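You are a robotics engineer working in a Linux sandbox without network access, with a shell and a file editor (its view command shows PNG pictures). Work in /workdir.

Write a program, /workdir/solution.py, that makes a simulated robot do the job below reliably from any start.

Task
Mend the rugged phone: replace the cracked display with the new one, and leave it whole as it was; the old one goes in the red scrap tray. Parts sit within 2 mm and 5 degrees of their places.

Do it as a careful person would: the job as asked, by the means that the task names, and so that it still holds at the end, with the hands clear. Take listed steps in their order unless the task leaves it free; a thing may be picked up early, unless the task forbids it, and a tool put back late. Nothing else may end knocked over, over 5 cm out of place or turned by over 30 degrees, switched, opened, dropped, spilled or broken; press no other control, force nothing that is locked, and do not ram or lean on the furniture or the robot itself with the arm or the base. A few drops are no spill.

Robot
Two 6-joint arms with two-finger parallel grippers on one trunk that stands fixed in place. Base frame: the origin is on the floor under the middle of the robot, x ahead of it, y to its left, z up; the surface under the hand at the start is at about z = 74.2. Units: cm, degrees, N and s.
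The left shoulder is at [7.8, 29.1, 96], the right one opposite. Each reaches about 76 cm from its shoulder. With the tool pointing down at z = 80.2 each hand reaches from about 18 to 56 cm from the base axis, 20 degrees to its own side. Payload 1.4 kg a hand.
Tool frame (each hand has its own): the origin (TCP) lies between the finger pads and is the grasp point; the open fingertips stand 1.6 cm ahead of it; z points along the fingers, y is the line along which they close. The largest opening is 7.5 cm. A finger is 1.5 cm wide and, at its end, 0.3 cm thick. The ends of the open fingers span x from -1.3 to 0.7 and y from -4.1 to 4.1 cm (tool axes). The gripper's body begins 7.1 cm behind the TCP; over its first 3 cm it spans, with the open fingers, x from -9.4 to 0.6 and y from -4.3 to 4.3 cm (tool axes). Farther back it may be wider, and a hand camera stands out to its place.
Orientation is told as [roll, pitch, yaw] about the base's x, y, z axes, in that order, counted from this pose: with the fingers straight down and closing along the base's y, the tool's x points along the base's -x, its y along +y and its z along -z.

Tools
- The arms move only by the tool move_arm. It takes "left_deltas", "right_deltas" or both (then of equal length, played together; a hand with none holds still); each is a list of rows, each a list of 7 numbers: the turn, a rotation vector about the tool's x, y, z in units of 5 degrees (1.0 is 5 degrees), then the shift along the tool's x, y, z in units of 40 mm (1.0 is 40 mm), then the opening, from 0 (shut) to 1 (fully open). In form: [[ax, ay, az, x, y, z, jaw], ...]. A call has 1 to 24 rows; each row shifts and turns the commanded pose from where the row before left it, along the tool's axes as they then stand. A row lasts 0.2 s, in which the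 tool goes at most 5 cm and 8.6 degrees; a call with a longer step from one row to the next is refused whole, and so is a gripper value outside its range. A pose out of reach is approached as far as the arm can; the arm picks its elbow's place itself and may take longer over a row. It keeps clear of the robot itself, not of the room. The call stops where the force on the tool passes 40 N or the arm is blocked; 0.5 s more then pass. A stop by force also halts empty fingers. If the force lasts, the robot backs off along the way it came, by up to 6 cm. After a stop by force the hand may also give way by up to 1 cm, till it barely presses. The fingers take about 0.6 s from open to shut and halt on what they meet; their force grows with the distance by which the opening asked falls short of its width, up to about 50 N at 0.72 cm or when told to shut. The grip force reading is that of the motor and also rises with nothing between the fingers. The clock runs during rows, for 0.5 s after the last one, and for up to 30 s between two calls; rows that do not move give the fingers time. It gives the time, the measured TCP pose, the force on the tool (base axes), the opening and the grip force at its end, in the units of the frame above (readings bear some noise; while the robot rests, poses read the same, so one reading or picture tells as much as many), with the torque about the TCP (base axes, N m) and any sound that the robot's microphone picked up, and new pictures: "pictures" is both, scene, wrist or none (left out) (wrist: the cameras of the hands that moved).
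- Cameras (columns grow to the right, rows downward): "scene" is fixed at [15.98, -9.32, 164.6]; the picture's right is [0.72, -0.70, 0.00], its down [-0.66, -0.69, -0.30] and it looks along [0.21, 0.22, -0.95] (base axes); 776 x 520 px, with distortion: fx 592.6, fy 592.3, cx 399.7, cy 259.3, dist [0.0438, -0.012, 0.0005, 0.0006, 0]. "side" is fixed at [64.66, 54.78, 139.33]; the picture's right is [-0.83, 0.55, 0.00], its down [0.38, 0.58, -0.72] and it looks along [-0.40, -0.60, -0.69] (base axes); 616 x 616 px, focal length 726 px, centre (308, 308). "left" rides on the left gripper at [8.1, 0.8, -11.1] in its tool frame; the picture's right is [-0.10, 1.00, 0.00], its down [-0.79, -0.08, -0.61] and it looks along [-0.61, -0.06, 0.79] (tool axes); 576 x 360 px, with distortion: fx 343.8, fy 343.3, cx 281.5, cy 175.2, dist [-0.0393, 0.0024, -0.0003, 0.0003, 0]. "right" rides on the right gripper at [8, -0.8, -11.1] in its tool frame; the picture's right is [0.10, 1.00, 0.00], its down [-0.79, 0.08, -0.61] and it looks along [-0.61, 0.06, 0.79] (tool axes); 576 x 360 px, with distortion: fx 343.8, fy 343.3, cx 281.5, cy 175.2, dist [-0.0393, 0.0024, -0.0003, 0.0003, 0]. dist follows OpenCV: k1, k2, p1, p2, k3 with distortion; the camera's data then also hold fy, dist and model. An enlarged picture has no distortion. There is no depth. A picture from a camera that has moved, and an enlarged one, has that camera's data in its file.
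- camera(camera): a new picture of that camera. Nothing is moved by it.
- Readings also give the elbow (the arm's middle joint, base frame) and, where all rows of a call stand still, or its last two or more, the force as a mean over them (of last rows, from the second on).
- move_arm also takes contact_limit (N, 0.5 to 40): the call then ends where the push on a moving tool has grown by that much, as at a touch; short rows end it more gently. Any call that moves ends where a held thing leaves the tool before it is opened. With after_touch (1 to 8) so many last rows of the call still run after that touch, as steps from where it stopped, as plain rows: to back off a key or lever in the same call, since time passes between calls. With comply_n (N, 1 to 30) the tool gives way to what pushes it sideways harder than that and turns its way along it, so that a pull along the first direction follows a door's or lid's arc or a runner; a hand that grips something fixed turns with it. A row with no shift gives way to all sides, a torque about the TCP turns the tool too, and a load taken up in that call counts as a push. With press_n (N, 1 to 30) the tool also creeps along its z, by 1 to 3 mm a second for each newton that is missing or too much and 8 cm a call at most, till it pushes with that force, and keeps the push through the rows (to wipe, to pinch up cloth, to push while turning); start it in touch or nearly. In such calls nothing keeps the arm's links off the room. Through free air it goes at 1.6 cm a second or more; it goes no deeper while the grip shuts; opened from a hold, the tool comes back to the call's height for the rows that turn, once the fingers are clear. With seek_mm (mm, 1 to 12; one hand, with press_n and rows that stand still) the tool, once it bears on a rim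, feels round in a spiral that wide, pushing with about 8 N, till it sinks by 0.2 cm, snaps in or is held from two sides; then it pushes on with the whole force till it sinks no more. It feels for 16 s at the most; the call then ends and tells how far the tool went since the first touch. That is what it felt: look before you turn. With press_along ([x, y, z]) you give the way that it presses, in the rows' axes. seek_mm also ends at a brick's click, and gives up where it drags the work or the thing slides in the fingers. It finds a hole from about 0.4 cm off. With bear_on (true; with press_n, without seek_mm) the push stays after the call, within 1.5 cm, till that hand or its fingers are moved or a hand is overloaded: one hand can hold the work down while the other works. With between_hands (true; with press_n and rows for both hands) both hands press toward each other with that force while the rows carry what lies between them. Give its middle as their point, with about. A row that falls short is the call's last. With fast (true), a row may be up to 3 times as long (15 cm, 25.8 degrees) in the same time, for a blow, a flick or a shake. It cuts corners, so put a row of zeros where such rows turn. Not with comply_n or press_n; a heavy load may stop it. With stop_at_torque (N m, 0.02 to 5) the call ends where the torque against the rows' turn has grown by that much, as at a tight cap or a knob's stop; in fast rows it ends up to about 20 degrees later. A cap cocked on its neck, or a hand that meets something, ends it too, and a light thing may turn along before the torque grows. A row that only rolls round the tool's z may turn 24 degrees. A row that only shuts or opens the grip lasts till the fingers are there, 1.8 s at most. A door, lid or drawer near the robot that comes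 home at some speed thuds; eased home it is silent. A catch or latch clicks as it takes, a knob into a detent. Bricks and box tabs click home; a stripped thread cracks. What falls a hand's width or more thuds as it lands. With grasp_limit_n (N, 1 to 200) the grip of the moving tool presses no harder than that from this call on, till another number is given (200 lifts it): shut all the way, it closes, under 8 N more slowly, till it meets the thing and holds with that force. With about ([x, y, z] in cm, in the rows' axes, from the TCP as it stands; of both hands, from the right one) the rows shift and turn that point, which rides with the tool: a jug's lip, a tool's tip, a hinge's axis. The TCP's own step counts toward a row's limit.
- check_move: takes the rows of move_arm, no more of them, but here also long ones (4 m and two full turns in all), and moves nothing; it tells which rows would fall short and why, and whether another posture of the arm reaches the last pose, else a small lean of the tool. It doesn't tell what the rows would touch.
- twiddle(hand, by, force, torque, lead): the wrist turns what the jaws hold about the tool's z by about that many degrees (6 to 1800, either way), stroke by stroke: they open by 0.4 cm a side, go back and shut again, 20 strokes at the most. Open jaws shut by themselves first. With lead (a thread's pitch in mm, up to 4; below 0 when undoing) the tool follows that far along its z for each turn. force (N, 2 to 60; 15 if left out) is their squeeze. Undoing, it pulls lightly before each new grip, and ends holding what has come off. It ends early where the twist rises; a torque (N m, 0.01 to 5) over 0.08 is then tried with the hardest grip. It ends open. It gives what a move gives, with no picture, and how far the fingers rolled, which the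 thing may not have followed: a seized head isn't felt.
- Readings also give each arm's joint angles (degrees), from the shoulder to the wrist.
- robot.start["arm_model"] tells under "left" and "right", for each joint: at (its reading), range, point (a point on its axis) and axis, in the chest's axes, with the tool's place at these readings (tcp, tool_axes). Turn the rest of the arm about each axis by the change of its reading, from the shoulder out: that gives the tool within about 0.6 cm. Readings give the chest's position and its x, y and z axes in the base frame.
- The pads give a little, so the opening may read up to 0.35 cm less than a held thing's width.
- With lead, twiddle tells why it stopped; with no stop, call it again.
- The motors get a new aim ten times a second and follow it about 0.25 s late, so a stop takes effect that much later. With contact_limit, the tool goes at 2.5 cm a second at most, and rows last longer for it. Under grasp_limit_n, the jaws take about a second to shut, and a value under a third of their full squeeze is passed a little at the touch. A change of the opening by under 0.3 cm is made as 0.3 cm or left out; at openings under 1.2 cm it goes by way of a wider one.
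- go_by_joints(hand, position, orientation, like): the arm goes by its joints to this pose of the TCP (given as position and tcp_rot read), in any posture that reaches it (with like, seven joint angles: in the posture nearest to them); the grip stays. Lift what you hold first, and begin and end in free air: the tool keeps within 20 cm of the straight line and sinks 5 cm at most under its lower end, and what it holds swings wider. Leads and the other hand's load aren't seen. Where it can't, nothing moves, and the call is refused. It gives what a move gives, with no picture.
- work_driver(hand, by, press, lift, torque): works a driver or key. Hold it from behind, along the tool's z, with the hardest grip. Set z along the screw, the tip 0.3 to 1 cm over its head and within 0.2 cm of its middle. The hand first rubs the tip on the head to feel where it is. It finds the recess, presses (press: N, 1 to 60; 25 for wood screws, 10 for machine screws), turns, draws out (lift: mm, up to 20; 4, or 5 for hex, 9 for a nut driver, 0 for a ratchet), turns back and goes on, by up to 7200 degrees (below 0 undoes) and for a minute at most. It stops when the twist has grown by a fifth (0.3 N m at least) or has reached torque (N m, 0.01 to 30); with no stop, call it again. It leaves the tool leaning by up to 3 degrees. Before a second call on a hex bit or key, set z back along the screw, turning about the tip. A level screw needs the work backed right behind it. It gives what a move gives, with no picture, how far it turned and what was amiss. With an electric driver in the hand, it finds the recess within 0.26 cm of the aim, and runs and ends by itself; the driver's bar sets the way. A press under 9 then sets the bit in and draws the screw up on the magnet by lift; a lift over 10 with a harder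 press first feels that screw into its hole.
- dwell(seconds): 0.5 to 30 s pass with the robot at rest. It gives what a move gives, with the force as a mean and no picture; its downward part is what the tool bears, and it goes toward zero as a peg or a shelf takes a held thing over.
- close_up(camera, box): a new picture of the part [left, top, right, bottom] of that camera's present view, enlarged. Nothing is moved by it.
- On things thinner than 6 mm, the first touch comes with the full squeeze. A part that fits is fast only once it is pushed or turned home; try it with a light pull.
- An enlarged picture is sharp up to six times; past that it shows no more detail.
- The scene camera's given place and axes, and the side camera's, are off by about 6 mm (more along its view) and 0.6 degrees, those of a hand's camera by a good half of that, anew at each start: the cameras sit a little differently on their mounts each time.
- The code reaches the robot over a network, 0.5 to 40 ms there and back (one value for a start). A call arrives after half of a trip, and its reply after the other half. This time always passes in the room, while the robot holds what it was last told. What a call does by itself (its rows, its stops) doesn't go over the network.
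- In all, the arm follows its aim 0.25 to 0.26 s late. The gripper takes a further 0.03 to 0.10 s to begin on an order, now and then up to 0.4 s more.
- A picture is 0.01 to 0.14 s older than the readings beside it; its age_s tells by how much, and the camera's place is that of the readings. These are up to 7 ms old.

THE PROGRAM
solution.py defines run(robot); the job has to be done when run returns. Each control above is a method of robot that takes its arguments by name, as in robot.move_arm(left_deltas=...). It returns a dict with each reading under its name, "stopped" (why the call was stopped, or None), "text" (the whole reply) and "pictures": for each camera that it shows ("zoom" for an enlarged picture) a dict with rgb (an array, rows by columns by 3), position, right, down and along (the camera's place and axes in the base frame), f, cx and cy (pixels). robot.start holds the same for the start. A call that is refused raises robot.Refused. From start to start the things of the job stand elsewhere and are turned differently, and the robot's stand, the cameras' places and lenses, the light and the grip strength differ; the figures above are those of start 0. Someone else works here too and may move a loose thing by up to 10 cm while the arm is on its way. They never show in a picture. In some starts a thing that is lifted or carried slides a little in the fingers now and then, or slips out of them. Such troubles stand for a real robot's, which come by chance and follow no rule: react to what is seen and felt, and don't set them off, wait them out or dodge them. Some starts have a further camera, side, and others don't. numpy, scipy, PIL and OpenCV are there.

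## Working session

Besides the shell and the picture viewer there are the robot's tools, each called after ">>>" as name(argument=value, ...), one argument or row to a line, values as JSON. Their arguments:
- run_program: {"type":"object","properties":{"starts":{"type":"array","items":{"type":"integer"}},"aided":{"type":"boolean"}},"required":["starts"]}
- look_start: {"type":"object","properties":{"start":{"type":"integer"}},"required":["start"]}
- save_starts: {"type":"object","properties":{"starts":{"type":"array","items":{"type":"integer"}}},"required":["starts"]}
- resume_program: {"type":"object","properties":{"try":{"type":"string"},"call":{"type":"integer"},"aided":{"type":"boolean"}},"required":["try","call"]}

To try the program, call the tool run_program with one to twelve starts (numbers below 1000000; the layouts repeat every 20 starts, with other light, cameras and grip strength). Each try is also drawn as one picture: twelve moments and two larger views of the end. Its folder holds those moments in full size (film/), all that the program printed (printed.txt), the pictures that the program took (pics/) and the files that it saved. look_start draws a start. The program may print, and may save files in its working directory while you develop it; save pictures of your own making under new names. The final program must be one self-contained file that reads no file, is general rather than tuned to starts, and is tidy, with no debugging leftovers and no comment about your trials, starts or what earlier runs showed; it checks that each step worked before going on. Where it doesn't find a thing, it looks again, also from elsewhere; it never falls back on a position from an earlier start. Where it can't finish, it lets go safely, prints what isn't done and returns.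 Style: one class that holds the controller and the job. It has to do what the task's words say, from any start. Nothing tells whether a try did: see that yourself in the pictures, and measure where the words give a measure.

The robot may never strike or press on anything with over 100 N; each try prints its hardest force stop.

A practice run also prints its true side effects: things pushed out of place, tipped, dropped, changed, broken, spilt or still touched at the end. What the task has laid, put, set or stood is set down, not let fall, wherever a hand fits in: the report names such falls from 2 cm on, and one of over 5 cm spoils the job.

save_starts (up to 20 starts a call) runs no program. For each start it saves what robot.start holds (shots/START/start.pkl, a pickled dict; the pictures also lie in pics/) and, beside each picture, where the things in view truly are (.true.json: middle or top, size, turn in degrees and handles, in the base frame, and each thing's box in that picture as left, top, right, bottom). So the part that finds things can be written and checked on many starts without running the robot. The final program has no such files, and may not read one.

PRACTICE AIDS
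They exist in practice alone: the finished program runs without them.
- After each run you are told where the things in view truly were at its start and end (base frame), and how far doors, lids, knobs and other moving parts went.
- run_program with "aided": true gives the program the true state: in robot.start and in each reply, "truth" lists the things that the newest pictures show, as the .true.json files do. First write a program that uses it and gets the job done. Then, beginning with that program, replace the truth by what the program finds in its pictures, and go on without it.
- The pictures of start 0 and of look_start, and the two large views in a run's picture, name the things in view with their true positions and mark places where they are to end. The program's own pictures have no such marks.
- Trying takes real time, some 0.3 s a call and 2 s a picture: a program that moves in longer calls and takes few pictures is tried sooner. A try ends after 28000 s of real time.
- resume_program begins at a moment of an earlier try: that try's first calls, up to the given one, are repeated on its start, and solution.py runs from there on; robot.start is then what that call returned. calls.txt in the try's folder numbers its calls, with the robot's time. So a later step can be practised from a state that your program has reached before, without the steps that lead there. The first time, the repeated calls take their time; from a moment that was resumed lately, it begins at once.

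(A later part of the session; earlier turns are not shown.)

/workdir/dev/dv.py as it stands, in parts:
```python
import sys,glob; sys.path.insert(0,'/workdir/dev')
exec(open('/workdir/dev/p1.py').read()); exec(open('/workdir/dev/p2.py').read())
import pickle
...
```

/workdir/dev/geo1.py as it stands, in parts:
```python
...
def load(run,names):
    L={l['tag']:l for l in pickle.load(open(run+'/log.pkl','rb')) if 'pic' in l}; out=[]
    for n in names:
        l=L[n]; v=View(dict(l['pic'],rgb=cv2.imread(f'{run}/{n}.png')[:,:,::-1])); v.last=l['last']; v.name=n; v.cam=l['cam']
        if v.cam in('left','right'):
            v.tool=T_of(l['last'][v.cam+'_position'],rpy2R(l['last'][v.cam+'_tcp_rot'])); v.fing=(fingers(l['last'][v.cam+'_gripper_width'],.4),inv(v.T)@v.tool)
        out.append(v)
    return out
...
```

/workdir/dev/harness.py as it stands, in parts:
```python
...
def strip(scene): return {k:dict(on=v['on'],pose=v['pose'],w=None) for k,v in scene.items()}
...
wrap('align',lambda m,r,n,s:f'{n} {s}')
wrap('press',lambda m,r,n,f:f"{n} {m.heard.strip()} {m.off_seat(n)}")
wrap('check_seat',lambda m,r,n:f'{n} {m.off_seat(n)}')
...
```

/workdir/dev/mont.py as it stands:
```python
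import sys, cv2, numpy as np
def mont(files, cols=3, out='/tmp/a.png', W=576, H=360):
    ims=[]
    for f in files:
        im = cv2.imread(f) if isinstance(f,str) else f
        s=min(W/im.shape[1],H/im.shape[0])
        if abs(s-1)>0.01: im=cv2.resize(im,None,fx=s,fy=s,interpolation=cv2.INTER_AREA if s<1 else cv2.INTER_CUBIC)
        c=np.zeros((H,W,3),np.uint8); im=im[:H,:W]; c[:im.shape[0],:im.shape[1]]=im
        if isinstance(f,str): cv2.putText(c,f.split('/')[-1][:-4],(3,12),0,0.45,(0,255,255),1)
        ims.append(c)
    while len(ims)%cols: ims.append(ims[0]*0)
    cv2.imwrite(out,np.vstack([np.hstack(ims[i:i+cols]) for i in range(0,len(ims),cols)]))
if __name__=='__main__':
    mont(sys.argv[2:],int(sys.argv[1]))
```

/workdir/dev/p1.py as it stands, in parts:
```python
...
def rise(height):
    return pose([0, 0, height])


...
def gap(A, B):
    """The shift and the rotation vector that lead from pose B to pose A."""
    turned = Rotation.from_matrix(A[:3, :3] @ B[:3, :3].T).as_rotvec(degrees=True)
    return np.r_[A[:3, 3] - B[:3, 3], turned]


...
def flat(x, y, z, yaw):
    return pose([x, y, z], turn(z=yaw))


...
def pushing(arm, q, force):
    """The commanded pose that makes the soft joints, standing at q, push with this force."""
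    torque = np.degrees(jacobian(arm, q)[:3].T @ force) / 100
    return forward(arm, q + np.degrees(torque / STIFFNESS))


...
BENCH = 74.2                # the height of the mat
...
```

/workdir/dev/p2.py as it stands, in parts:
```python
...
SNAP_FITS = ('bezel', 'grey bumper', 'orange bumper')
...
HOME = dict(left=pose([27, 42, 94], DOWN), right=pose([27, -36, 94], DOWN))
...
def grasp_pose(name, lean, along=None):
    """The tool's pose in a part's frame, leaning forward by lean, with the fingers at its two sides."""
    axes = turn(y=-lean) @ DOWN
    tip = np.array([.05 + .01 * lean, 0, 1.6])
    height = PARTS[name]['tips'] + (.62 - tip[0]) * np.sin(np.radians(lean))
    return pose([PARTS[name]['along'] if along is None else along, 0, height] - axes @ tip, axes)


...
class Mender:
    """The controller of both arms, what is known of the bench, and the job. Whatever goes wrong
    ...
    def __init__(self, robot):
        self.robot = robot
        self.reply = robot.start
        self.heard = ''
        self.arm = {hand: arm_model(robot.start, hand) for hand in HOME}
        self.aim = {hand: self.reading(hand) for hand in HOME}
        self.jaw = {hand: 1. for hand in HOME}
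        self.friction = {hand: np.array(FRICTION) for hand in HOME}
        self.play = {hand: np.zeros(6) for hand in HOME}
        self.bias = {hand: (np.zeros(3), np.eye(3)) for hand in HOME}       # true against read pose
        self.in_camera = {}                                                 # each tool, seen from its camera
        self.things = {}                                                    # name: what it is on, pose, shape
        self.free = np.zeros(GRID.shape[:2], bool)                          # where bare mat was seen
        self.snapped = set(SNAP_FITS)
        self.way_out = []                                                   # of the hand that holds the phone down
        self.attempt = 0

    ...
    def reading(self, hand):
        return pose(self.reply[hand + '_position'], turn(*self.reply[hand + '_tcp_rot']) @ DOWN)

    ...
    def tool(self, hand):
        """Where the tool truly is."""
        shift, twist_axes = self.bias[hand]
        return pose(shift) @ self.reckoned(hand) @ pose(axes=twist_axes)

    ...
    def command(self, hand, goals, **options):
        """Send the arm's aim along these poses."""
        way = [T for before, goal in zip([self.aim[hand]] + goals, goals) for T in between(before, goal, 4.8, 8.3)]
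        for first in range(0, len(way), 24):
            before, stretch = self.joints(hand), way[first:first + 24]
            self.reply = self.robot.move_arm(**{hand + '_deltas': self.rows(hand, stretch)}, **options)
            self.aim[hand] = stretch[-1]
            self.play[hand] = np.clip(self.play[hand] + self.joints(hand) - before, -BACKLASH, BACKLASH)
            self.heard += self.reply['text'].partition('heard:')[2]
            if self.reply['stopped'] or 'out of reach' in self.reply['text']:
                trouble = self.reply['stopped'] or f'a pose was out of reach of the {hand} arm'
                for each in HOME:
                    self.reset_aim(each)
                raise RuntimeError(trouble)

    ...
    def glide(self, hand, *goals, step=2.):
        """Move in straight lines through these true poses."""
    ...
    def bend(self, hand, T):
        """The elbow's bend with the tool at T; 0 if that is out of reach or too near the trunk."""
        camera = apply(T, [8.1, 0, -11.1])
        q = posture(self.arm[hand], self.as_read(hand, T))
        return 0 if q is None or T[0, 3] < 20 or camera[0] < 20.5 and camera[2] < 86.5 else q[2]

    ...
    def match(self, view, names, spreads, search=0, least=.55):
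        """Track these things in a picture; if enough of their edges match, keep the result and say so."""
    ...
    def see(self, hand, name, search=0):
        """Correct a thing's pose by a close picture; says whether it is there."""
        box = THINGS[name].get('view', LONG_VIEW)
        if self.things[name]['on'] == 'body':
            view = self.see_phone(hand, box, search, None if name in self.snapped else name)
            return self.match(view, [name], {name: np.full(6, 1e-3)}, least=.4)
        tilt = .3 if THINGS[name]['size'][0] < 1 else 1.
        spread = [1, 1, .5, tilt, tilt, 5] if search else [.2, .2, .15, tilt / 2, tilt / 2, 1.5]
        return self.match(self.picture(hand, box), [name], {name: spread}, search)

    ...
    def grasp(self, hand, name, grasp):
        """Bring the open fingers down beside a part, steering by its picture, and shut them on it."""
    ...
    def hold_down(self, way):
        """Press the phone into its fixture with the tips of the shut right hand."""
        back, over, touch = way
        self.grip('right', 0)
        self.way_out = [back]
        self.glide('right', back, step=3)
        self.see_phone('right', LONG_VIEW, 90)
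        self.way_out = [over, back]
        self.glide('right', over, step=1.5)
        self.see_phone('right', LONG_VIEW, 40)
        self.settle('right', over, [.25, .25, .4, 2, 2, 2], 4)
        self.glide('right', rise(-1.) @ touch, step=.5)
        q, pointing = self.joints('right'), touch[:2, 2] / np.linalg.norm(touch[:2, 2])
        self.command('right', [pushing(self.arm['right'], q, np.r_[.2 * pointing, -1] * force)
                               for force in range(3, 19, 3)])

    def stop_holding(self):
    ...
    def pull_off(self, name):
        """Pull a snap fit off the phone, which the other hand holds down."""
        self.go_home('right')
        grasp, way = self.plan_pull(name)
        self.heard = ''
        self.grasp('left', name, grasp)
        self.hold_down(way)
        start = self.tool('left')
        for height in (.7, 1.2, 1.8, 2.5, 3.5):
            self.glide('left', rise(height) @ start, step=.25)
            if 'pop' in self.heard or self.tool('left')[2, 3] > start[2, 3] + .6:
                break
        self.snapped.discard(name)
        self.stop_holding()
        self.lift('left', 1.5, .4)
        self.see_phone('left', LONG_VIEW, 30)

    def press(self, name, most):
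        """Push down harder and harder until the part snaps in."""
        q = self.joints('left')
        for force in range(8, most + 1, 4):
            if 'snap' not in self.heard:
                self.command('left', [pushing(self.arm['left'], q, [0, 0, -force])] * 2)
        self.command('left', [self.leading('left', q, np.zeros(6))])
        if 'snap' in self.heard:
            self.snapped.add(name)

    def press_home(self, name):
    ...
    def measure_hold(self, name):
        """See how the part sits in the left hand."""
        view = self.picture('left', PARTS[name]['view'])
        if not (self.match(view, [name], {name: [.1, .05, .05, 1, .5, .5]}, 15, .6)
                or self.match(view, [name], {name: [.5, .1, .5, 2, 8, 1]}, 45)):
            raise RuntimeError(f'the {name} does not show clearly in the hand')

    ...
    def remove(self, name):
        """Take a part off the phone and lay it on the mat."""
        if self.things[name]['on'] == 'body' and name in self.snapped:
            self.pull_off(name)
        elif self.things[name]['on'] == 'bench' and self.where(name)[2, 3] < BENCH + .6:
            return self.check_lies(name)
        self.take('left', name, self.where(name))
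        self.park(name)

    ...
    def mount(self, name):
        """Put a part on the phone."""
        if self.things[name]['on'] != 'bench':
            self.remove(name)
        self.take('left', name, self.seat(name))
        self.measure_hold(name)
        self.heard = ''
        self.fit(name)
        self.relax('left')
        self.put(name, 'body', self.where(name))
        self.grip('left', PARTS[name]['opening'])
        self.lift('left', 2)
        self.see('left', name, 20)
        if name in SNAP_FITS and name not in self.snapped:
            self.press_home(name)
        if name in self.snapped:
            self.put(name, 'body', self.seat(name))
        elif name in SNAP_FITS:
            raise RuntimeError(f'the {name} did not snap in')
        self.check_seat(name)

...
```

```bash
cd /workdir; cat > /tmp/r.py <<'E'
import sys,pickle,glob,numpy as np
np.set_printoptions(precision=2,suppress=True,linewidth=200)
d=glob.glob(f'/workdir/runs/{int(sys.argv[1]):03d}_*')[0]
L=pickle.load(open(d+'/log.pkl','rb'))['calls']
for l in L:
    if int(sys.argv[2])<=l['n']<=int(sys.argv[3]):
        r=l['rep']; kw=l['kw']; k=[x for x in kw if x.endswith('deltas')]
        s=''
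        for x in k: a=np.array(kw[x]); s+=f"{x[0]}{len(a)} sum{a[:,:6].sum(0)*[5,5,5,4,4,4]}"
        print(l['n'],r['time_s'],s or list(kw),r['stopped'] or '')
        for h in (sys.argv[4:] or ['left','right']): print('     ',h[0],r[h+'_position'],r[h+'_tcp_rot'],'F',r[h+'_ft_force'],'w',r[h+'_gripper_width'],r[h+'_gripper_force'])
E
python3 /tmp/r.py 33 29 42; python3 /tmp/r.py 33 64 78
```

```text
29 37.4 l3 sum[0. 0. 0. 0. 0. 0.] 
      l [31.19, 4.82, 78.44] [0.8, -13.8, -1.1] F [0.4, 0.3, 0.6] w 6.55 21.2
      r [27.04, -36.15, 93.92] [0.3, 0.2, -0.3] F [-2.0, 0.5, -1.1] w 5.18 0.0
30 40.7 r3 sum[0. 0. 0. 0. 0. 0.] 
      l [31.18, 4.82, 78.44] [0.8, -13.8, -1.1] F [-0.6, -0.1, -0.2] w 6.55 20.7
      r [27.0, -36.13, 93.88] [0.4, 0.5, -0.3] F [-2.0, 0.3, -0.5] w 0.0 0.1
31 44.0 r14 sum[-54.88   9.89  -9.7  -19.3   24.29  20.19] 
      l [31.17, 4.83, 78.44] [0.8, -13.8, -1.2] F [1.4, -0.2, 0.0] w 6.55 21.1
      r [42.71, -3.19, 85.08] [54.9, 4.0, 13.2] F [-5.4, -1.4, 1.0] w 0.0 0.0
33 46.1 r7 sum[-1.39  0.93  3.02 -0.56 -0.    8.38] 
      l [31.17, 4.83, 78.44] [0.8, -13.8, -1.2] F [1.2, -0.1, -0.8] w 6.55 20.6
      r [41.37, 3.4, 80.34] [56.5, 7.1, 12.1] F [-5.0, -1.4, 1.3] w 0.0 0.1
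35 47.2 r2 sum[ 0.84  1.37  0.75  0.32 -0.24 -0.02] 
      l [31.17, 4.83, 78.44] [0.8, -13.8, -1.2] F [-0.2, 1.1, 0.8] w 6.55 21.1
      r [41.69, 3.57, 80.51] [56.4, 7.6, 12.1] F [-4.6, -2.1, 2.2] w 0.0 0.0
36 49.4 r8 sum[ 0.28 -1.21 -1.55 -1.03 -2.99  1.52] 
      l [31.17, 4.84, 78.44] [0.9, -13.8, -1.0] F [1.3, -0.2, -0.2] w 6.55 21.0
      r [41.7, 3.74, 78.36] [57.8, 7.7, 12.5] F [-6.0, -3.2, 5.8] w 0.0 0.0
37 51.1 r6 sum[13.37  0.06  2.41  1.68 -6.82  2.87] 
      l [31.18, 4.84, 78.43] [0.9, -13.9, -1.0] F [0.9, 0.1, -0.5] w 6.55 21.4
      r [41.6, 3.62, 78.01] [57.0, 7.2, 12.6] F [-2.5, -4.8, 18.2] w 0.0 0.2
38 52.4 l4 sum[ 0.79 -1.82 -0.68 -1.19 -0.41 -1.7 ] 
      l [31.28, 4.87, 78.52] [0.9, -13.9, -0.8] F [1.2, -0.6, -3.6] w 6.55 21.4
      r [41.6, 3.62, 78.0] [57.0, 7.1, 12.7] F [-1.3, -4.1, 18.8] w 0.0 0.0
39 54.1 l6 sum[ 0.46  0.43 -0.    0.01 -0.13 -0.53] 
      l [31.24, 4.88, 78.6] [0.9, -13.8, -0.8] F [2.1, 0.0, -5.9] w 6.55 20.8
      r [41.6, 3.62, 78.0] [57.0, 7.1, 12.7] F [-2.0, -4.5, 19.2] w 0.0 0.1
40 56.2 l8 sum[ 0.    0.   -0.   -0.14  0.01 -0.59] 
      l [31.25, 4.87, 80.25] [0.7, -13.9, -0.8] F [0.1, 0.2, -1.9] w 6.55 21.0
      r [41.6, 3.63, 77.99] [57.0, 7.0, 12.7] F [-2.6, -4.8, 18.5] w 0.0 0.1
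41 57.1 r2 sum[-13.76  -0.28  -2.43  -1.35   7.87  -4.46] 
      l [31.25, 4.87, 80.26] [0.7, -13.9, -0.8] F [0.3, 0.0, -2.3] w 6.55 21.5
      r [41.69, 3.69, 78.37] [58.1, 7.2, 12.9] F [1.2, -0.2, 1.0] w 0.0 0.0
42 59.8 r11 sum[  0.24  -1.28  -1.25   0.     3.29 -11.4 ] 
      l [31.28, 4.83, 80.3] [0.7, -14.0, -0.8] F [0.8, 0.0, -3.1] w 6.55 21.4
      r [43.71, -3.74, 85.09] [56.2, 7.8, 12.1] F [-0.1, 0.3, -1.1] w 0.0 0.0
65 90.5 l1 sum[-1.3   0.88 -0.13  0.13  0.44  0.86] 
      l [44.77, 4.8, 78.54] [0.0, 1.6, -0.6] F [3.4, -2.2, -0.3] w 7.49 0.0
      r [27.71, -36.59, 94.33] [0.6, 0.7, -3.6] F [1.2, -0.6, -0.7] w 0.0 0.0
66 92.2 l3 sum[0. 0. 0. 0. 0. 0.] 
      l [44.74, 4.77, 78.53] [-0.1, 1.7, -0.6] F [-3.7, 1.3, -0.3] w 6.55 21.2
      r [27.69, -36.61, 94.34] [0.6, 0.7, -3.6] F [2.3, -0.6, 0.3] w 0.0 0.0
67 93.3 r3 sum[0. 0. 0. 0. 0. 0.] 
      l [44.74, 4.77, 78.53] [-0.1, 1.7, -0.6] F [-2.4, 2.3, 0.7] w 6.55 21.0
      r [27.69, -36.61, 94.34] [0.6, 0.7, -3.6] F [3.0, -0.1, 0.7] w 0.0 0.0
68 98.8 r24 sum[  -0.72  -73.89 -141.07  -18.18   10.48   21.74] 
      l [44.75, 4.77, 78.54] [-0.1, 1.7, -0.6] F [-3.5, 0.9, -0.7] w 6.55 21.5
      r [36.14, -3.84, 84.8] [-53.5, -10.7, 156.7] F [-3.2, -0.9, 1.2] w 0.0 0.0
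70 101.1 r8 sum[-1.8  -2.06 -0.14  0.31  1.15  9.86] 
      l [44.76, 4.77, 78.54] [-0.1, 1.7, -0.6] F [-2.4, 1.8, -0.1] w 6.55 21.2
      r [38.07, 3.32, 78.61] [-52.8, -11.2, 160.3] F [-1.0, -2.3, 2.0] w 0.0 0.1
72 102.2 r2 sum[ 3.09 -1.22 -1.42 -0.25 -2.5  -0.84] 
      l [44.76, 4.77, 78.54] [-0.1, 1.7, -0.6] F [-3.2, 0.9, 0.2] w 6.55 21.4
      r [38.27, 3.51, 79.21] [-53.7, -10.9, 160.5] F [0.3, -0.5, -2.3] w 0.0 0.1
73 104.3 r8 sum[-2.64  0.57  0.92  0.84  4.92  2.48] 
      l [44.77, 4.79, 78.54] [0.0, 1.7, -0.6] F [-2.1, 2.1, -0.2] w 6.55 21.4
      r [38.83, 4.13, 77.05] [-56.0, -9.6, 161.1] F [-3.7, -3.0, 5.3] w 0.0 0.0
74 106.5 r6 sum[-20.25  -2.    13.95  -1.8   12.51   0.3 ] stopped in row 6 (right hand): the arm was blocked (hand on something outside); the commanded pose is now the measured one
      l [44.84, 4.75, 78.65] [-0.1, 1.5, -0.6] F [0.5, -1.0, 0.1] w 6.55 21.0
      r [38.85, 4.06, 76.99] [-56.1, -9.4, 161.1] F [-1.3, -1.8, 2.6] w 0.0 0.0
75 107.2 ['hand', 'position', 'orientation', 'like'] 
      l [44.84, 4.77, 78.65] [-0.1, 1.5, -0.6] F [0.1, 0.7, -0.6] w 6.55 21.0
      r [38.9, 4.1, 77.05] [-56.3, -9.2, 161.2] F [-1.2, -1.3, 2.2] w 0.0 0.0
76 108.0 ['hand', 'position', 'orientation', 'like'] 
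      l [44.84, 4.77, 78.65] [-0.1, 1.6, -0.6] F [-0.5, 0.1, 0.9] w 6.55 21.9
      r [38.93, 4.11, 77.09] [-56.4, -9.3, 161.1] F [-0.7, -0.9, 1.4] w 0.0 0.1
77 108.7 r1 sum[ 0.4  -0.05 -0.09  0.01 -0.32 -0.03] 
      l [44.84, 4.77, 78.65] [-0.1, 1.6, -0.6] F [-1.1, 0.7, 0.4] w 6.55 21.3
      r [38.95, 4.1, 77.13] [-56.5, -9.3, 161.1] F [0.3, -0.4, 0.3] w 0.0 0.0
78 111.4 r11 sum[ -2.28  -0.71   1.36  -1.35  -1.14 -11.13] 
      l [44.84, 4.77, 78.65] [0.0, 1.6, -0.6] F [-1.5, 0.1, 0.2] w 6.55 21.3
      r [36.8, -3.41, 84.9] [-54.8, -10.2, 160.4] F [3.1, 2.5, -1.8] w 0.0 0.1
```

```bash
cd /workdir; python3 - <<'E'
import re
p='dev/p2.py'; s=open(p).read()
def rep(a,b,n=1):
    global s
    assert s.count(a)>=1,(a,s.count(a))
    if n==1: assert s.count(a)==1,(a,s.count(a))
    s=s.replace(a,b)
rep("        self.heard = ''\n        self.arm =","        self.part = None                                                    # the one that is being worked on\n        self.arm =")
rep("""            self.heard += self.reply['text'].partition('heard:')[2]
""","""            sound = self.reply['text'].partition('heard:')[2]
            if 'pop' in sound:
                self.snapped.discard(self.part)
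            elif 'snap' in sound and self.part in SNAP_FITS:
                self.snapped.add(self.part)
""")
rep("""        self.command('right', [pushing(self.arm['right'], q, np.r_[.2 * pointing, -1] * force)
                               for force in range(3, 19, 3)])
""","""        aims = [pushing(self.arm['right'], q, np.r_[.2 * pointing, -1] * force) for force in range(2, 17, 2)]
        if self.part in self.snapped:
            self.command('right', [T for T in aims if np.linalg.norm(gap(T, self.reading('right'))[:3]) < 8.5])
""")
rep("""        self.heard = ''
        self.grasp('left', name, grasp)
""","""        self.grasp('left', name, grasp)
""")
rep("""            self.glide('left', rise(height) @ start, step=.25)
            if 'pop' in self.heard or self.tool('left')[2, 3] > start[2, 3] + .6:
                break
""","""            if name in self.snapped and self.tool('left')[2, 3] < start[2, 3] + .6:
                self.glide('left', rise(height) @ start, step=.25)
""")
rep("""            if 'snap' not in self.heard:
""","""            if name not in self.snapped:
""")
rep("""        if 'snap' in self.heard:
            self.snapped.add(name)
""","")
rep("""        self.measure_hold(name)
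        self.heard = ''
""","""        self.measure_hold(name)
""")
rep("""        \"\"\"Take a part off the phone and lay it on the mat.\"\"\"
""","""        \"\"\"Take a part off the phone and lay it on the mat.\"\"\"
        self.part = name
""")
rep("""        \"\"\"Put a part on the phone.\"\"\"
""","""        \"\"\"Put a part on the phone.\"\"\"
        self.part = name
""")
rep("""            return self.match(view, [name], {name: np.full(6, 1e-3)}, least=.4)
""","""            return (self.match(view, [name], {name: np.full(6, 1e-3)}, least=.4)
                    or self.match(view, [name], {name: [.5, .5, .3, 4, 4, 8]}, 40))
""")
open(p,'w').write(s)
p='dev/harness.py'; s=open(p).read()
rep("{m.heard.strip()}","{n in m.snapped}")
open(p,'w').write(s)
E
cat dev/p1.py dev/p2.py dev/harness.py > solution.py
```

```text
(no output)
```

>>> run_program(
  starts=[15],
)

```text
start 15: the program ran to its end; ended at 498 s after 338 calls; force stops 0; side effects: rp cracked is still touched; picture: runs/034_start15/film.png
truly, at the start (base frame, cm): rugged phone body middle [38.0, 4.5, 76.3], turned -90.0 degrees; new display middle [38.8, 16.9, 75.5], turned -63.0 degrees; phone bezel middle [38.0, 4.5, 77.0], turned -90.0 degrees; orange bumper middle [44.6, 4.5, 77.1], turned -90.0 degrees; grey bumper middle [31.4, 4.5, 77.1], turned -90.0 degrees; cracked display middle [38.0, 4.5, 76.8], turned -90.0 degrees; scrap top [38.0, -18.0, 74.6], turned -90.0 degrees; red scrap tray middle [38.0, -18.0, 75.4], turned -90.0 degrees; purple cloth middle [36.8, -43.2, 75.5], its own corners [[40.0, -36.5, 74.2], [33.7, -41.9, 74.1], [31.2, -53.6, 74.1], [47.6, -42.1, 74.1]], 25% lying open; screen rest middle [38.8, 16.9, 74.7], turned -66.0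 degrees; leaflet middle [69.7, 0.6, 87.5], turned -88.0 degrees
truly, at the end (base frame, cm): rugged phone body middle [38.0, 4.5, 76.3], turned -90.0 degrees; new display middle [38.8, 16.9, 75.5], turned -63.0 degrees; display bracket middle [45.2, 27.0, 74.4], turned -90.0 degrees; display bracket middle [28.1, 15.1, 74.4], turned -91.0 degrees; phone bezel middle [31.4, -6.2, 74.5], turned -90.0 degrees; orange bumper middle [36.1, 25.9, 74.9], turned -91.0 degrees; grey bumper middle [31.8, 24.3, 74.9], turned -91.0 degrees; cracked display middle [39.1, -3.1, 89.6], turned -91.0 degrees; scrap top [38.0, -18.0, 74.6], turned -90.0 degrees; purple cloth middle [36.8, -43.2, 75.5], its own corners [[40.0, -36.5, 74.2], [33.7, -41.9, 74.1], [31.2, -53.6, 74.1], [47.6, -42.1, 74.1]], 25% lying open; red scrap tray middle [38.0, -18.0, 75.4], turned -90.0 degrees; leaflet middle [69.7, 0.6, 87.5], turned -88.0 degrees
0 ok ; 4 ok ; 8 right ok ; 13 left ok ; 18 grey bumper ok ; 55 orange bumper ok ; 93 bezel ok ; 132 near bracket ok ; 156 far bracket ok ; Trouble: a pose was out of reach of the left arm.
Trouble: a pose was out of reach of the left arm.
Trouble: a pose was out of reach of the left arm.
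Trouble: a pose was out of reach of the left arm.
Trouble: a pose was out of reach of the left arm.
Trouble: a pose was out of reach of the left arm.
179 cracked display FAILED 5; Trouble: a pose was out of reach of the left arm.
Trouble: a pose was out of reach of the left arm.
Trouble: a pose was out of reach of the left arm.
Trouble: a pose was out of reach of the left arm.
Trouble: a pose was out of reach of the left arm.
Trouble: a pose was out of reach of the left arm.
262 FAILED 5; Not done: take off the cracked display, lay the cracked display in the tray, fit the new display, fit the far bracket, fit the near bracket, fit the bezel, fit the orange bumper, fit the grey bumper.
calls 338 t 497.8
```

```bash
cd /workdir; cut -c1-200 runs/034*/dev.txt | sed -n 30,190p
```

```text
[55]   lay grey bumper [32.   24.   74.2   0.74] -> [31.32 24.16 74.22  0.63]
[55] =====  orange bumper t=75
[58]    see l fixt:67/1.00 oran:44/1.00 beze:109/0.95 slack[ 0.29 -0.16 -0.17 -0.14  1.26 -0.23]
[58]    see l oran:44/1.00
[60]    see l fixt:69/1.00 oran:72/1.00 beze:134/0.98 far:1/0.00 slack[-0.17 -0.1  -0.    0.14 -0.42  0.01]
[60]    see l oran:72/1.00
[65]    see l fixt:50/1.00 oran:66/1.00 beze:136/0.98 slack[ 0.01 -0.01 -0.06  0.07 -0.13  0.  ]
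[65]    see l oran:66/1.00
[68]   grip w=6.55
[68]   grasp orange bumper w=6.55 lean 0 held [ 0.2   0.    0.05  0.43 -0.92 -0.  ]
[69]   grip w=0.0
[71]    see r fixt:111/0.99 body:38/0.92 beze:275/0.98 crac:42/1.00 slack[ 0.32  1.06  0.76 -1.19 -2.36 -0.85]
[73]    see r fixt:47/0.98 body:44/0.91 beze:139/0.99 crac:25/1.00 slack[ 0.05 -0.13  0.02 -0.09 -0.83  0.19]
[77]   hold_down tip [0.23 1.06 2.9 ] want [-0.    0.6   2.95] F [0.3, 0.4, 8.4]
[78] HEARD pop
[84]    see l fixt:62/1.00 beze:150/0.91 slack[-0.02  0.1  -0.05  0.07 -0.23 -0.09]
[93]    see l oran:76/1.00 orang[ 0.01 -0.01 -0.15 -0.03  0.1  -0.52]
[93]   lay orange bumper [36.   26.   74.2   0.74] -> [35.63 25.97 74.05  0.2 ]
[93] =====  bezel t=131
[97]    see l fixt:111/1.00 beze:168/0.97 far:11/0.00 slack[ 0.08  0.05  0.13 -0.45  0.54  0.08]
[97]    see l beze:168/0.97
[99]    see l fixt:104/1.00 beze:176/0.98 far:11/0.00 slack[-0.06 -0.    0.08  0.06 -0.36 -0.01]
[99]    see l beze:176/0.98
[106]    see l fixt:89/0.99 beze:198/0.97 slack[ 0.05 -0.08 -0.07  0.19 -0.09 -0.01]
[106]    see l beze:198/0.97
[108]   grip w=5.94
[108]   grasp bezel w=5.94 lean 0 held [-0.13  0.    0.05 -0.3   0.32 -0.  ]
[109]   grip w=0.0
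[111]    see r fixt:77/0.96 body:58/0.90 crac:14/0.50 slack[ 0.61 -0.71 -0.43 -0.35  2.98 -3.13]
[113]    see r fixt:76/0.91 body:93/0.89 crac:49/0.96 slack[-0.24  0.16  0.11 -0.45  1.22 -0.38]
[116]   hold_down tip [-2.24  0.81  2.92] want [-2.74  0.59  2.95] F [-2.5, -1.0, 13.5]
[117] HEARD pop
[122]    see l fixt:55/1.00 body:3/0.00 crac:51/0.90 slack[-0.13  0.03 -0.16  0.76  0.15  0.05]
[132]    see l beze:202/0.99 bezel[ 0.07  0.02 -0.02  0.66 -0.29  0.09]
[132]   lay bezel [31.   -6.   74.2   0.74] -> [31.13 -6.02 74.18  0.85]
[132] =====  near bracket t=183
[136]    see l fixt:150/0.95 body:225/0.94 near:87/0.47 crac:39/0.77 slack[-0.07  0.16  0.14 -0.77 -0.68 -0.09] near [-0.15  0.01 -0.02  0.   -0.05 -0.05]
[136]    see l near:86/0.47
[138]    see l fixt:137/0.99 body:179/0.94 near:87/0.45 crac:34/0.85 slack[ 0.19  0.01  0.07 -0.27  0.03  0.19] near [-0.02 -0.01 -0.    0.01  0.   -0.03]
[138]    see l near:87/0.46
[143]    see l fixt:127/0.98 body:124/0.92 near:88/0.45 crac:31/0.87 slack[ 0.01 -0.02 -0.04  0.01 -0.17  0.04] near [-0.   -0.01 -0.02  0.04  0.01  0.01]
[143]    see l near:88/0.45
[145]   grip w=4.28
[145]   grasp near bracket w=4.28 lean 0 held [-0.07  0.   -0.03  0.01  0.26  0.  ]
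[156]    see l near:110/1.00 near [ 0.21 -0.11 -0.1  -0.01  0.03  0.05]
[156]   lay near bracket [28.   15.   74.2   0.74] -> [27.78 15.12 74.1   0.66]
[156] =====  far bracket t=207
[159]    see l fixt:133/0.96 body:203/0.89 far:110/0.60 crac:62/0.65 slack[ 0.07 -0.2   0.05 -0.03  0.65 -0.08] far b[-0.06  0.05 -0.    0.01 -0.14 -0.03]
[159]    see l far:110/0.60
[161]    see l fixt:108/0.99 body:206/0.97 far:81/0.46 crac:50/0.34 slack[-0.06 -0.04  0.01  0.2  -0.13  0.07] far b[ 0.03  0.    0.01 -0.05 -0.    0.2 ]
[161]    see l far:81/0.46
[166]    see l fixt:88/0.99 body:184/0.95 far:84/0.52 crac:50/0.58 slack[-0.    0.03  0.03  0.09  0.24 -0.07] far b[ 0.   -0.01 -0.01  0.05 -0.05 -0.13]
[166]    see l far:88/0.56
[168]   grip w=4.28
[168]   grasp far bracket w=4.28 lean 5 held [-0.09  0.   -0.11 -0.03  0.25  0.  ]
[179]    see l far:110/1.00 far b[ 0.11 -0.18 -0.02 -0.01 -0.01  0.08]
[179]   lay far bracket [45.   27.   74.2   0.74] -> [45.03 26.83 74.18  0.66]
[179] =====  cracked display t=232
[183]    see l fixt:164/0.95 body:470/0.87 crac:86/0.58 slack[ 0.01  0.19 -0.11 -0.35 -0.35 -0.31] crack[ 0.05 -0.01  0.    0.08 -0.22  0.01]
[183]    see l crac:77/0.60
[185]    see l fixt:133/0.95 body:352/0.92 crac:44/0.66 slack[-0.1   0.08  0.04  0.12  0.18  0.09] crack[ 0.   -0.   -0.01  0.01 -0.06  0.1 ]
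[185]    see l crac:65/0.74
[192]    see l fixt:117/0.96 body:486/0.88 crac:95/0.71 slack[ 0.02 -0.07 -0.04  0.16 -0.17 -0.11] crack[-0.02 -0.03  0.05 -0.16 -0.09 -0.19]
[192]    see l crac:114/0.75
[196]   grip w=4.9
[196]   grasp cracked display w=4.9 lean 0 held [-0.05  0.   -0.04  0.08 -0.38 -0.  ]
[205] REACH as the arm can: row 8 (row 8: joint 4 at its end (1 is at the shoulder); short by 0.7 cm and 0.0 degrees)
right_position: [28.52, -36.99, 93.41]
right
[207] TROUBLE in command a pose was out of reach of the left arm
[216] REACH as the arm can: row 8 (row 8: joint 4 at its end (1 is at the shoulder); short by 0.8 cm and 0.0 degrees)
right_position: [28.58, -36.96, 93.42]
right
[218] TROUBLE in command a pose was out of reach of the left arm
[227] REACH as the arm can: row 8 (row 8: joint 4 at its end (1 is at the shoulder); short by 0.8 cm and 0.0 degrees)
right_position: [28.61, -37.02, 93.46]
right
[229] TROUBLE in command a pose was out of reach of the left arm
[238] REACH as the arm can: row 8 (row 8: joint 4 at its end (1 is at the shoulder); short by 0.8 cm and 0.0 degrees)
right_position: [28.64, -36.99, 93.49]
right
[240] TROUBLE in command a pose was out of reach of the left arm
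[249] REACH as the arm can: row 8 (row 8: joint 4 at its end (1 is at the shoulder); short by 0.8 cm and 0.0 degrees)
right_position: [28.65, -36.99, 93.54]
right
[251] TROUBLE in command a pose was out of reach of the left arm
[260] REACH as the arm can: row 8 (row 8: joint 4 at its end (1 is at the shoulder); short by 0.7 cm and 0.0 degrees)
right_position: [28.66, -36.97, 93.54]
right
[262] TROUBLE in command a pose was out of reach of the left arm
[262] ===== withdraw t=370
[271] REACH as the arm can: row 8 (row 8: joint 4 at its end (1 is at the shoulder); short by 0.8 cm and 0.0 degrees)
right_position: [28.7, -37.02, 93.58]
right_
[273] TROUBLE in command a pose was out of reach of the left arm
[284] REACH as the arm can: row 8 (row 8: joint 4 at its end (1 is at the shoulder); short by 0.8 cm and 0.0 degrees)
right_position: [28.73, -37.09, 93.62]
right
[286] TROUBLE in command a pose was out of reach of the left arm
[297] REACH as the arm can: row 8 (row 8: joint 4 at its end (1 is at the shoulder); short by 0.8 cm and 0.0 degrees)
right_position: [28.74, -37.11, 93.64]
right
[299] TROUBLE in command a pose was out of reach of the left arm
[310] REACH as the arm can: row 8 (row 8: joint 4 at its end (1 is at the shoulder); short by 0.8 cm and 0.0 degrees)
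right_position: [28.75, -37.07, 93.64]
right
[312] TROUBLE in command a pose was out of reach of the left arm
[323] REACH as the arm can: row 8 (row 8: joint 4 at its end (1 is at the shoulder); short by 0.8 cm and 0.0 degrees)
right_position: [28.76, -37.07, 93.67]
right
[325] TROUBLE in command a pose was out of reach of the left arm
[336] REACH as the arm can: row 8 (row 8: joint 4 at its end (1 is at the shoulder); short by 0.8 cm and 0.0 degrees)
right_position: [28.83, -37.08, 93.74]
right
[338] TROUBLE in command a pose was out of reach of the left arm
```

View /workdir/runs/034_start15/film.png

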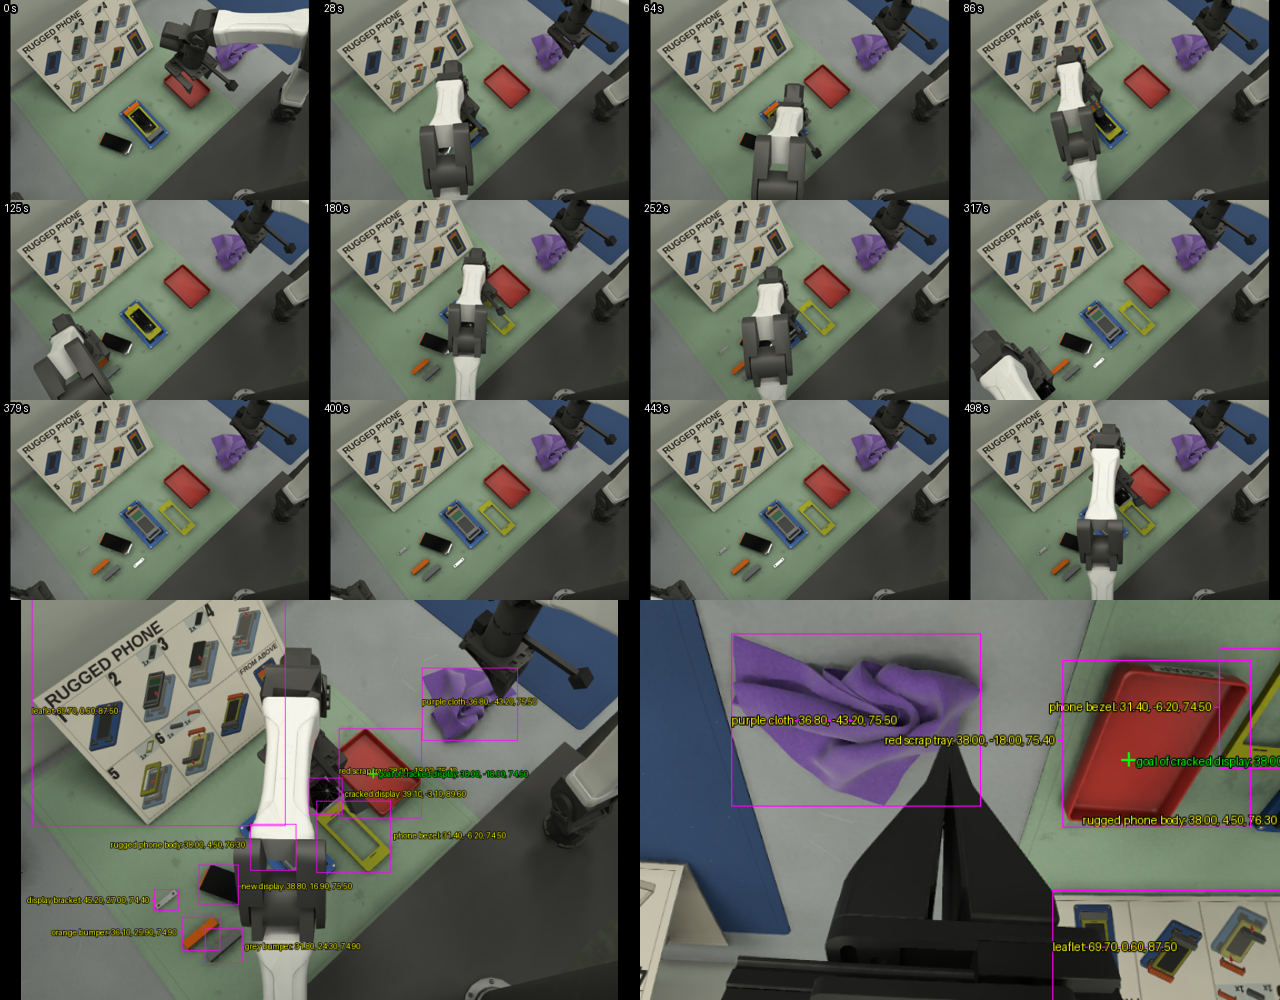

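```bash
cd /workdir; rm -f /tmp/a.png; python3 dev/dv.py 34 2 2 136 143 161 185; cat /tmp/t4.py; cat > /tmp/t5.py <<'E'
import sys; sys.path.insert(0,'/workdir/dev')
from dv import *
class R: pass
r=R(); r.start=pickle.load(open('/workdir/shots/0/start.pkl','rb')); m=Mender(r)
for x,y in [(38,9.5),(43,-.5),(48,4.5),(38,14.5),(43,4.5),(43,9.5),(48,14.5),(43,19.5),(38,4.5)]:
    P=flat(x,y,BENCH+2.43,0); out=[]
    for h in HOME:
        best=[]
        for yaw in (0,-20,20):
            T=flat(x,y-22.5,BENCH+.4,yaw)
            best.append([ (round(m.bend(h,P@grasp_pose('cracked display',l))),round(m.bend(h,T@grasp_pose('cracked display',l))),round(m.bend(h,rise(4)@T@grasp_pose('cracked display',l)))) for l in (0,15,30)])
        print((x,y),h,best[0],'|',[b[1:] for b in best[1]] if h=='left' else '')
E
python3 /tmp/t5.py
```

```text
import sys; sys.path.insert(0,'/workdir/dev')
from dv import *
import time
class R:
    start=pickle.load(open('/workdir/shots/15/start.pkl','rb'))
    def check_move(s,**k): return dict(text='ok')
for L in [(38,9.5),(43,-.5),(48,4.5),(38,14.5),(43,4.5),(43,9.5),(48,14.5),(43,19.5),(38,4.5)]:
    m=Mender(R()); m.put('fixture','bench',flat(*L,BENCH,0)); m.put('body','fixture',m.where('fixture')); m.put('tray','bench',flat(L[0],L[1]-22.5,BENCH,0))
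    for n in list(PARTS)[:-1]: m.put(n,'body',m.seat(n))
    for n in('grey bumper','orange bumper','bezel'):
        t0=time.time(); G,way=m.plan_pull(n); Tw=m.where(n)@G; W=extents(Tw,hand_pieces('left',2*PARTS[n]['size'][1]))
        H=inv(m.where('body'))@way[2]; z=H[:3,2]; az=np.degrees(np.arctan2(z[1],z[0])); tilt=np.degrees(np.arccos(-z[2])); sp=heading(pose(axes=(turn(z=az)@turn(y=-tilt)).T@H[:3,:3]@DOWN))
        pulled = extents(m.where(n), [np.r_[piece, piece + [0, 0, .7]] for piece in pieces_of(n)]); hp=hand_pieces('right',0)
        print(L,n[:4],f'lean {np.degrees(np.arcsin(G[0,2])):.0f} along {G[0,3]:.0f} bend {m.bend("left",Tw):.0f} | tip {apply(H,[0,0,1.6])[0]:.1f} az {az:.0f} tilt {tilt:.0f} spin {sp:.0f} | apart',np.array([clearance(extents(T,hp),W) for T in way]).round(1),f'part {clearance(extents(way[2],hp),pulled):.1f} low {min(apply(H,p)[:,2].min() for p in hp[6:]):.1f}',posture(m.arm['right'],way[2]).round(),round(time.time()-t0,1))
        m.put(n,'bench',flat(L[0],L[1]+14,BENCH,0))
(38, 9.5) left [(100, 0, 0), (116, 51, 47), (130, 70, 68)] | [(0, 0), (59, 56), (84, 82)]
(38, 9.5) right [(41, 106, 104), (67, 122, 120), (83, 137, 135)] | 
(43, -0.5) left [(60, 0, 0), (82, 0, 0), (99, 0, 0)] | [(0, 0), (0, 0), (0, 0)]
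(43, -0.5) right [(63, 101, 99), (85, 120, 118), (102, 137, 135)] | 
(48, 4.5) left [(52, 0, 0), (80, 0, 0), (99, 0, 0)] | [(0, 0), (0, 0), (0, 0)]
(48, 4.5) right [(0, 80, 77), (51, 102, 100), (76, 121, 119)] | 
(38, 14.5) left [(107, 52, 48), (123, 74, 71), (138, 89, 86)] | [(49, 45), (79, 76), (99, 97)]
(38, 14.5) right [(0, 98, 96), (39, 114, 112), (62, 128, 126)] | 
(43, 4.5) left [(74, 0, 0), (94, 0, 0), (111, 0, 0)] | [(0, 0), (0, 0), (50, 46)]
(43, 4.5) right [(42, 97, 95), (70, 116, 114), (89, 133, 131)] | 
(43, 9.5) left [(85, 0, 0), (104, 0, 0), (120, 58, 55)] | [(0, 0), (38, 0), (73, 71)]
(43, 9.5) right [(0, 91, 89), (49, 110, 108), (72, 127, 124)] | 
(48, 14.5) left [(74, 0, 0), (97, 0, 0), (116, 65, 62)] | [(0, 0), (42, 36), (77, 74)]
(48, 14.5) right [(0, 63, 60), (0, 88, 85), (0, 107, 105)] | 
(43, 19.5) left [(98, 51, 47), (116, 76, 74), (133, 94, 92)] | [(49, 45), (81, 78), (102, 100)]
(43, 19.5) right [(0, 71, 69), (0, 92, 90), (0, 108, 106)] | 
(38, 4.5) left [(90, 0, 0), (106, 0, 0), (120, 42, 38)] | [(0, 0), (0, 0), (64, 62)]
(38, 4.5) right [(65, 112, 110), (84, 129, 126), (98, 144, 141)] | 
```

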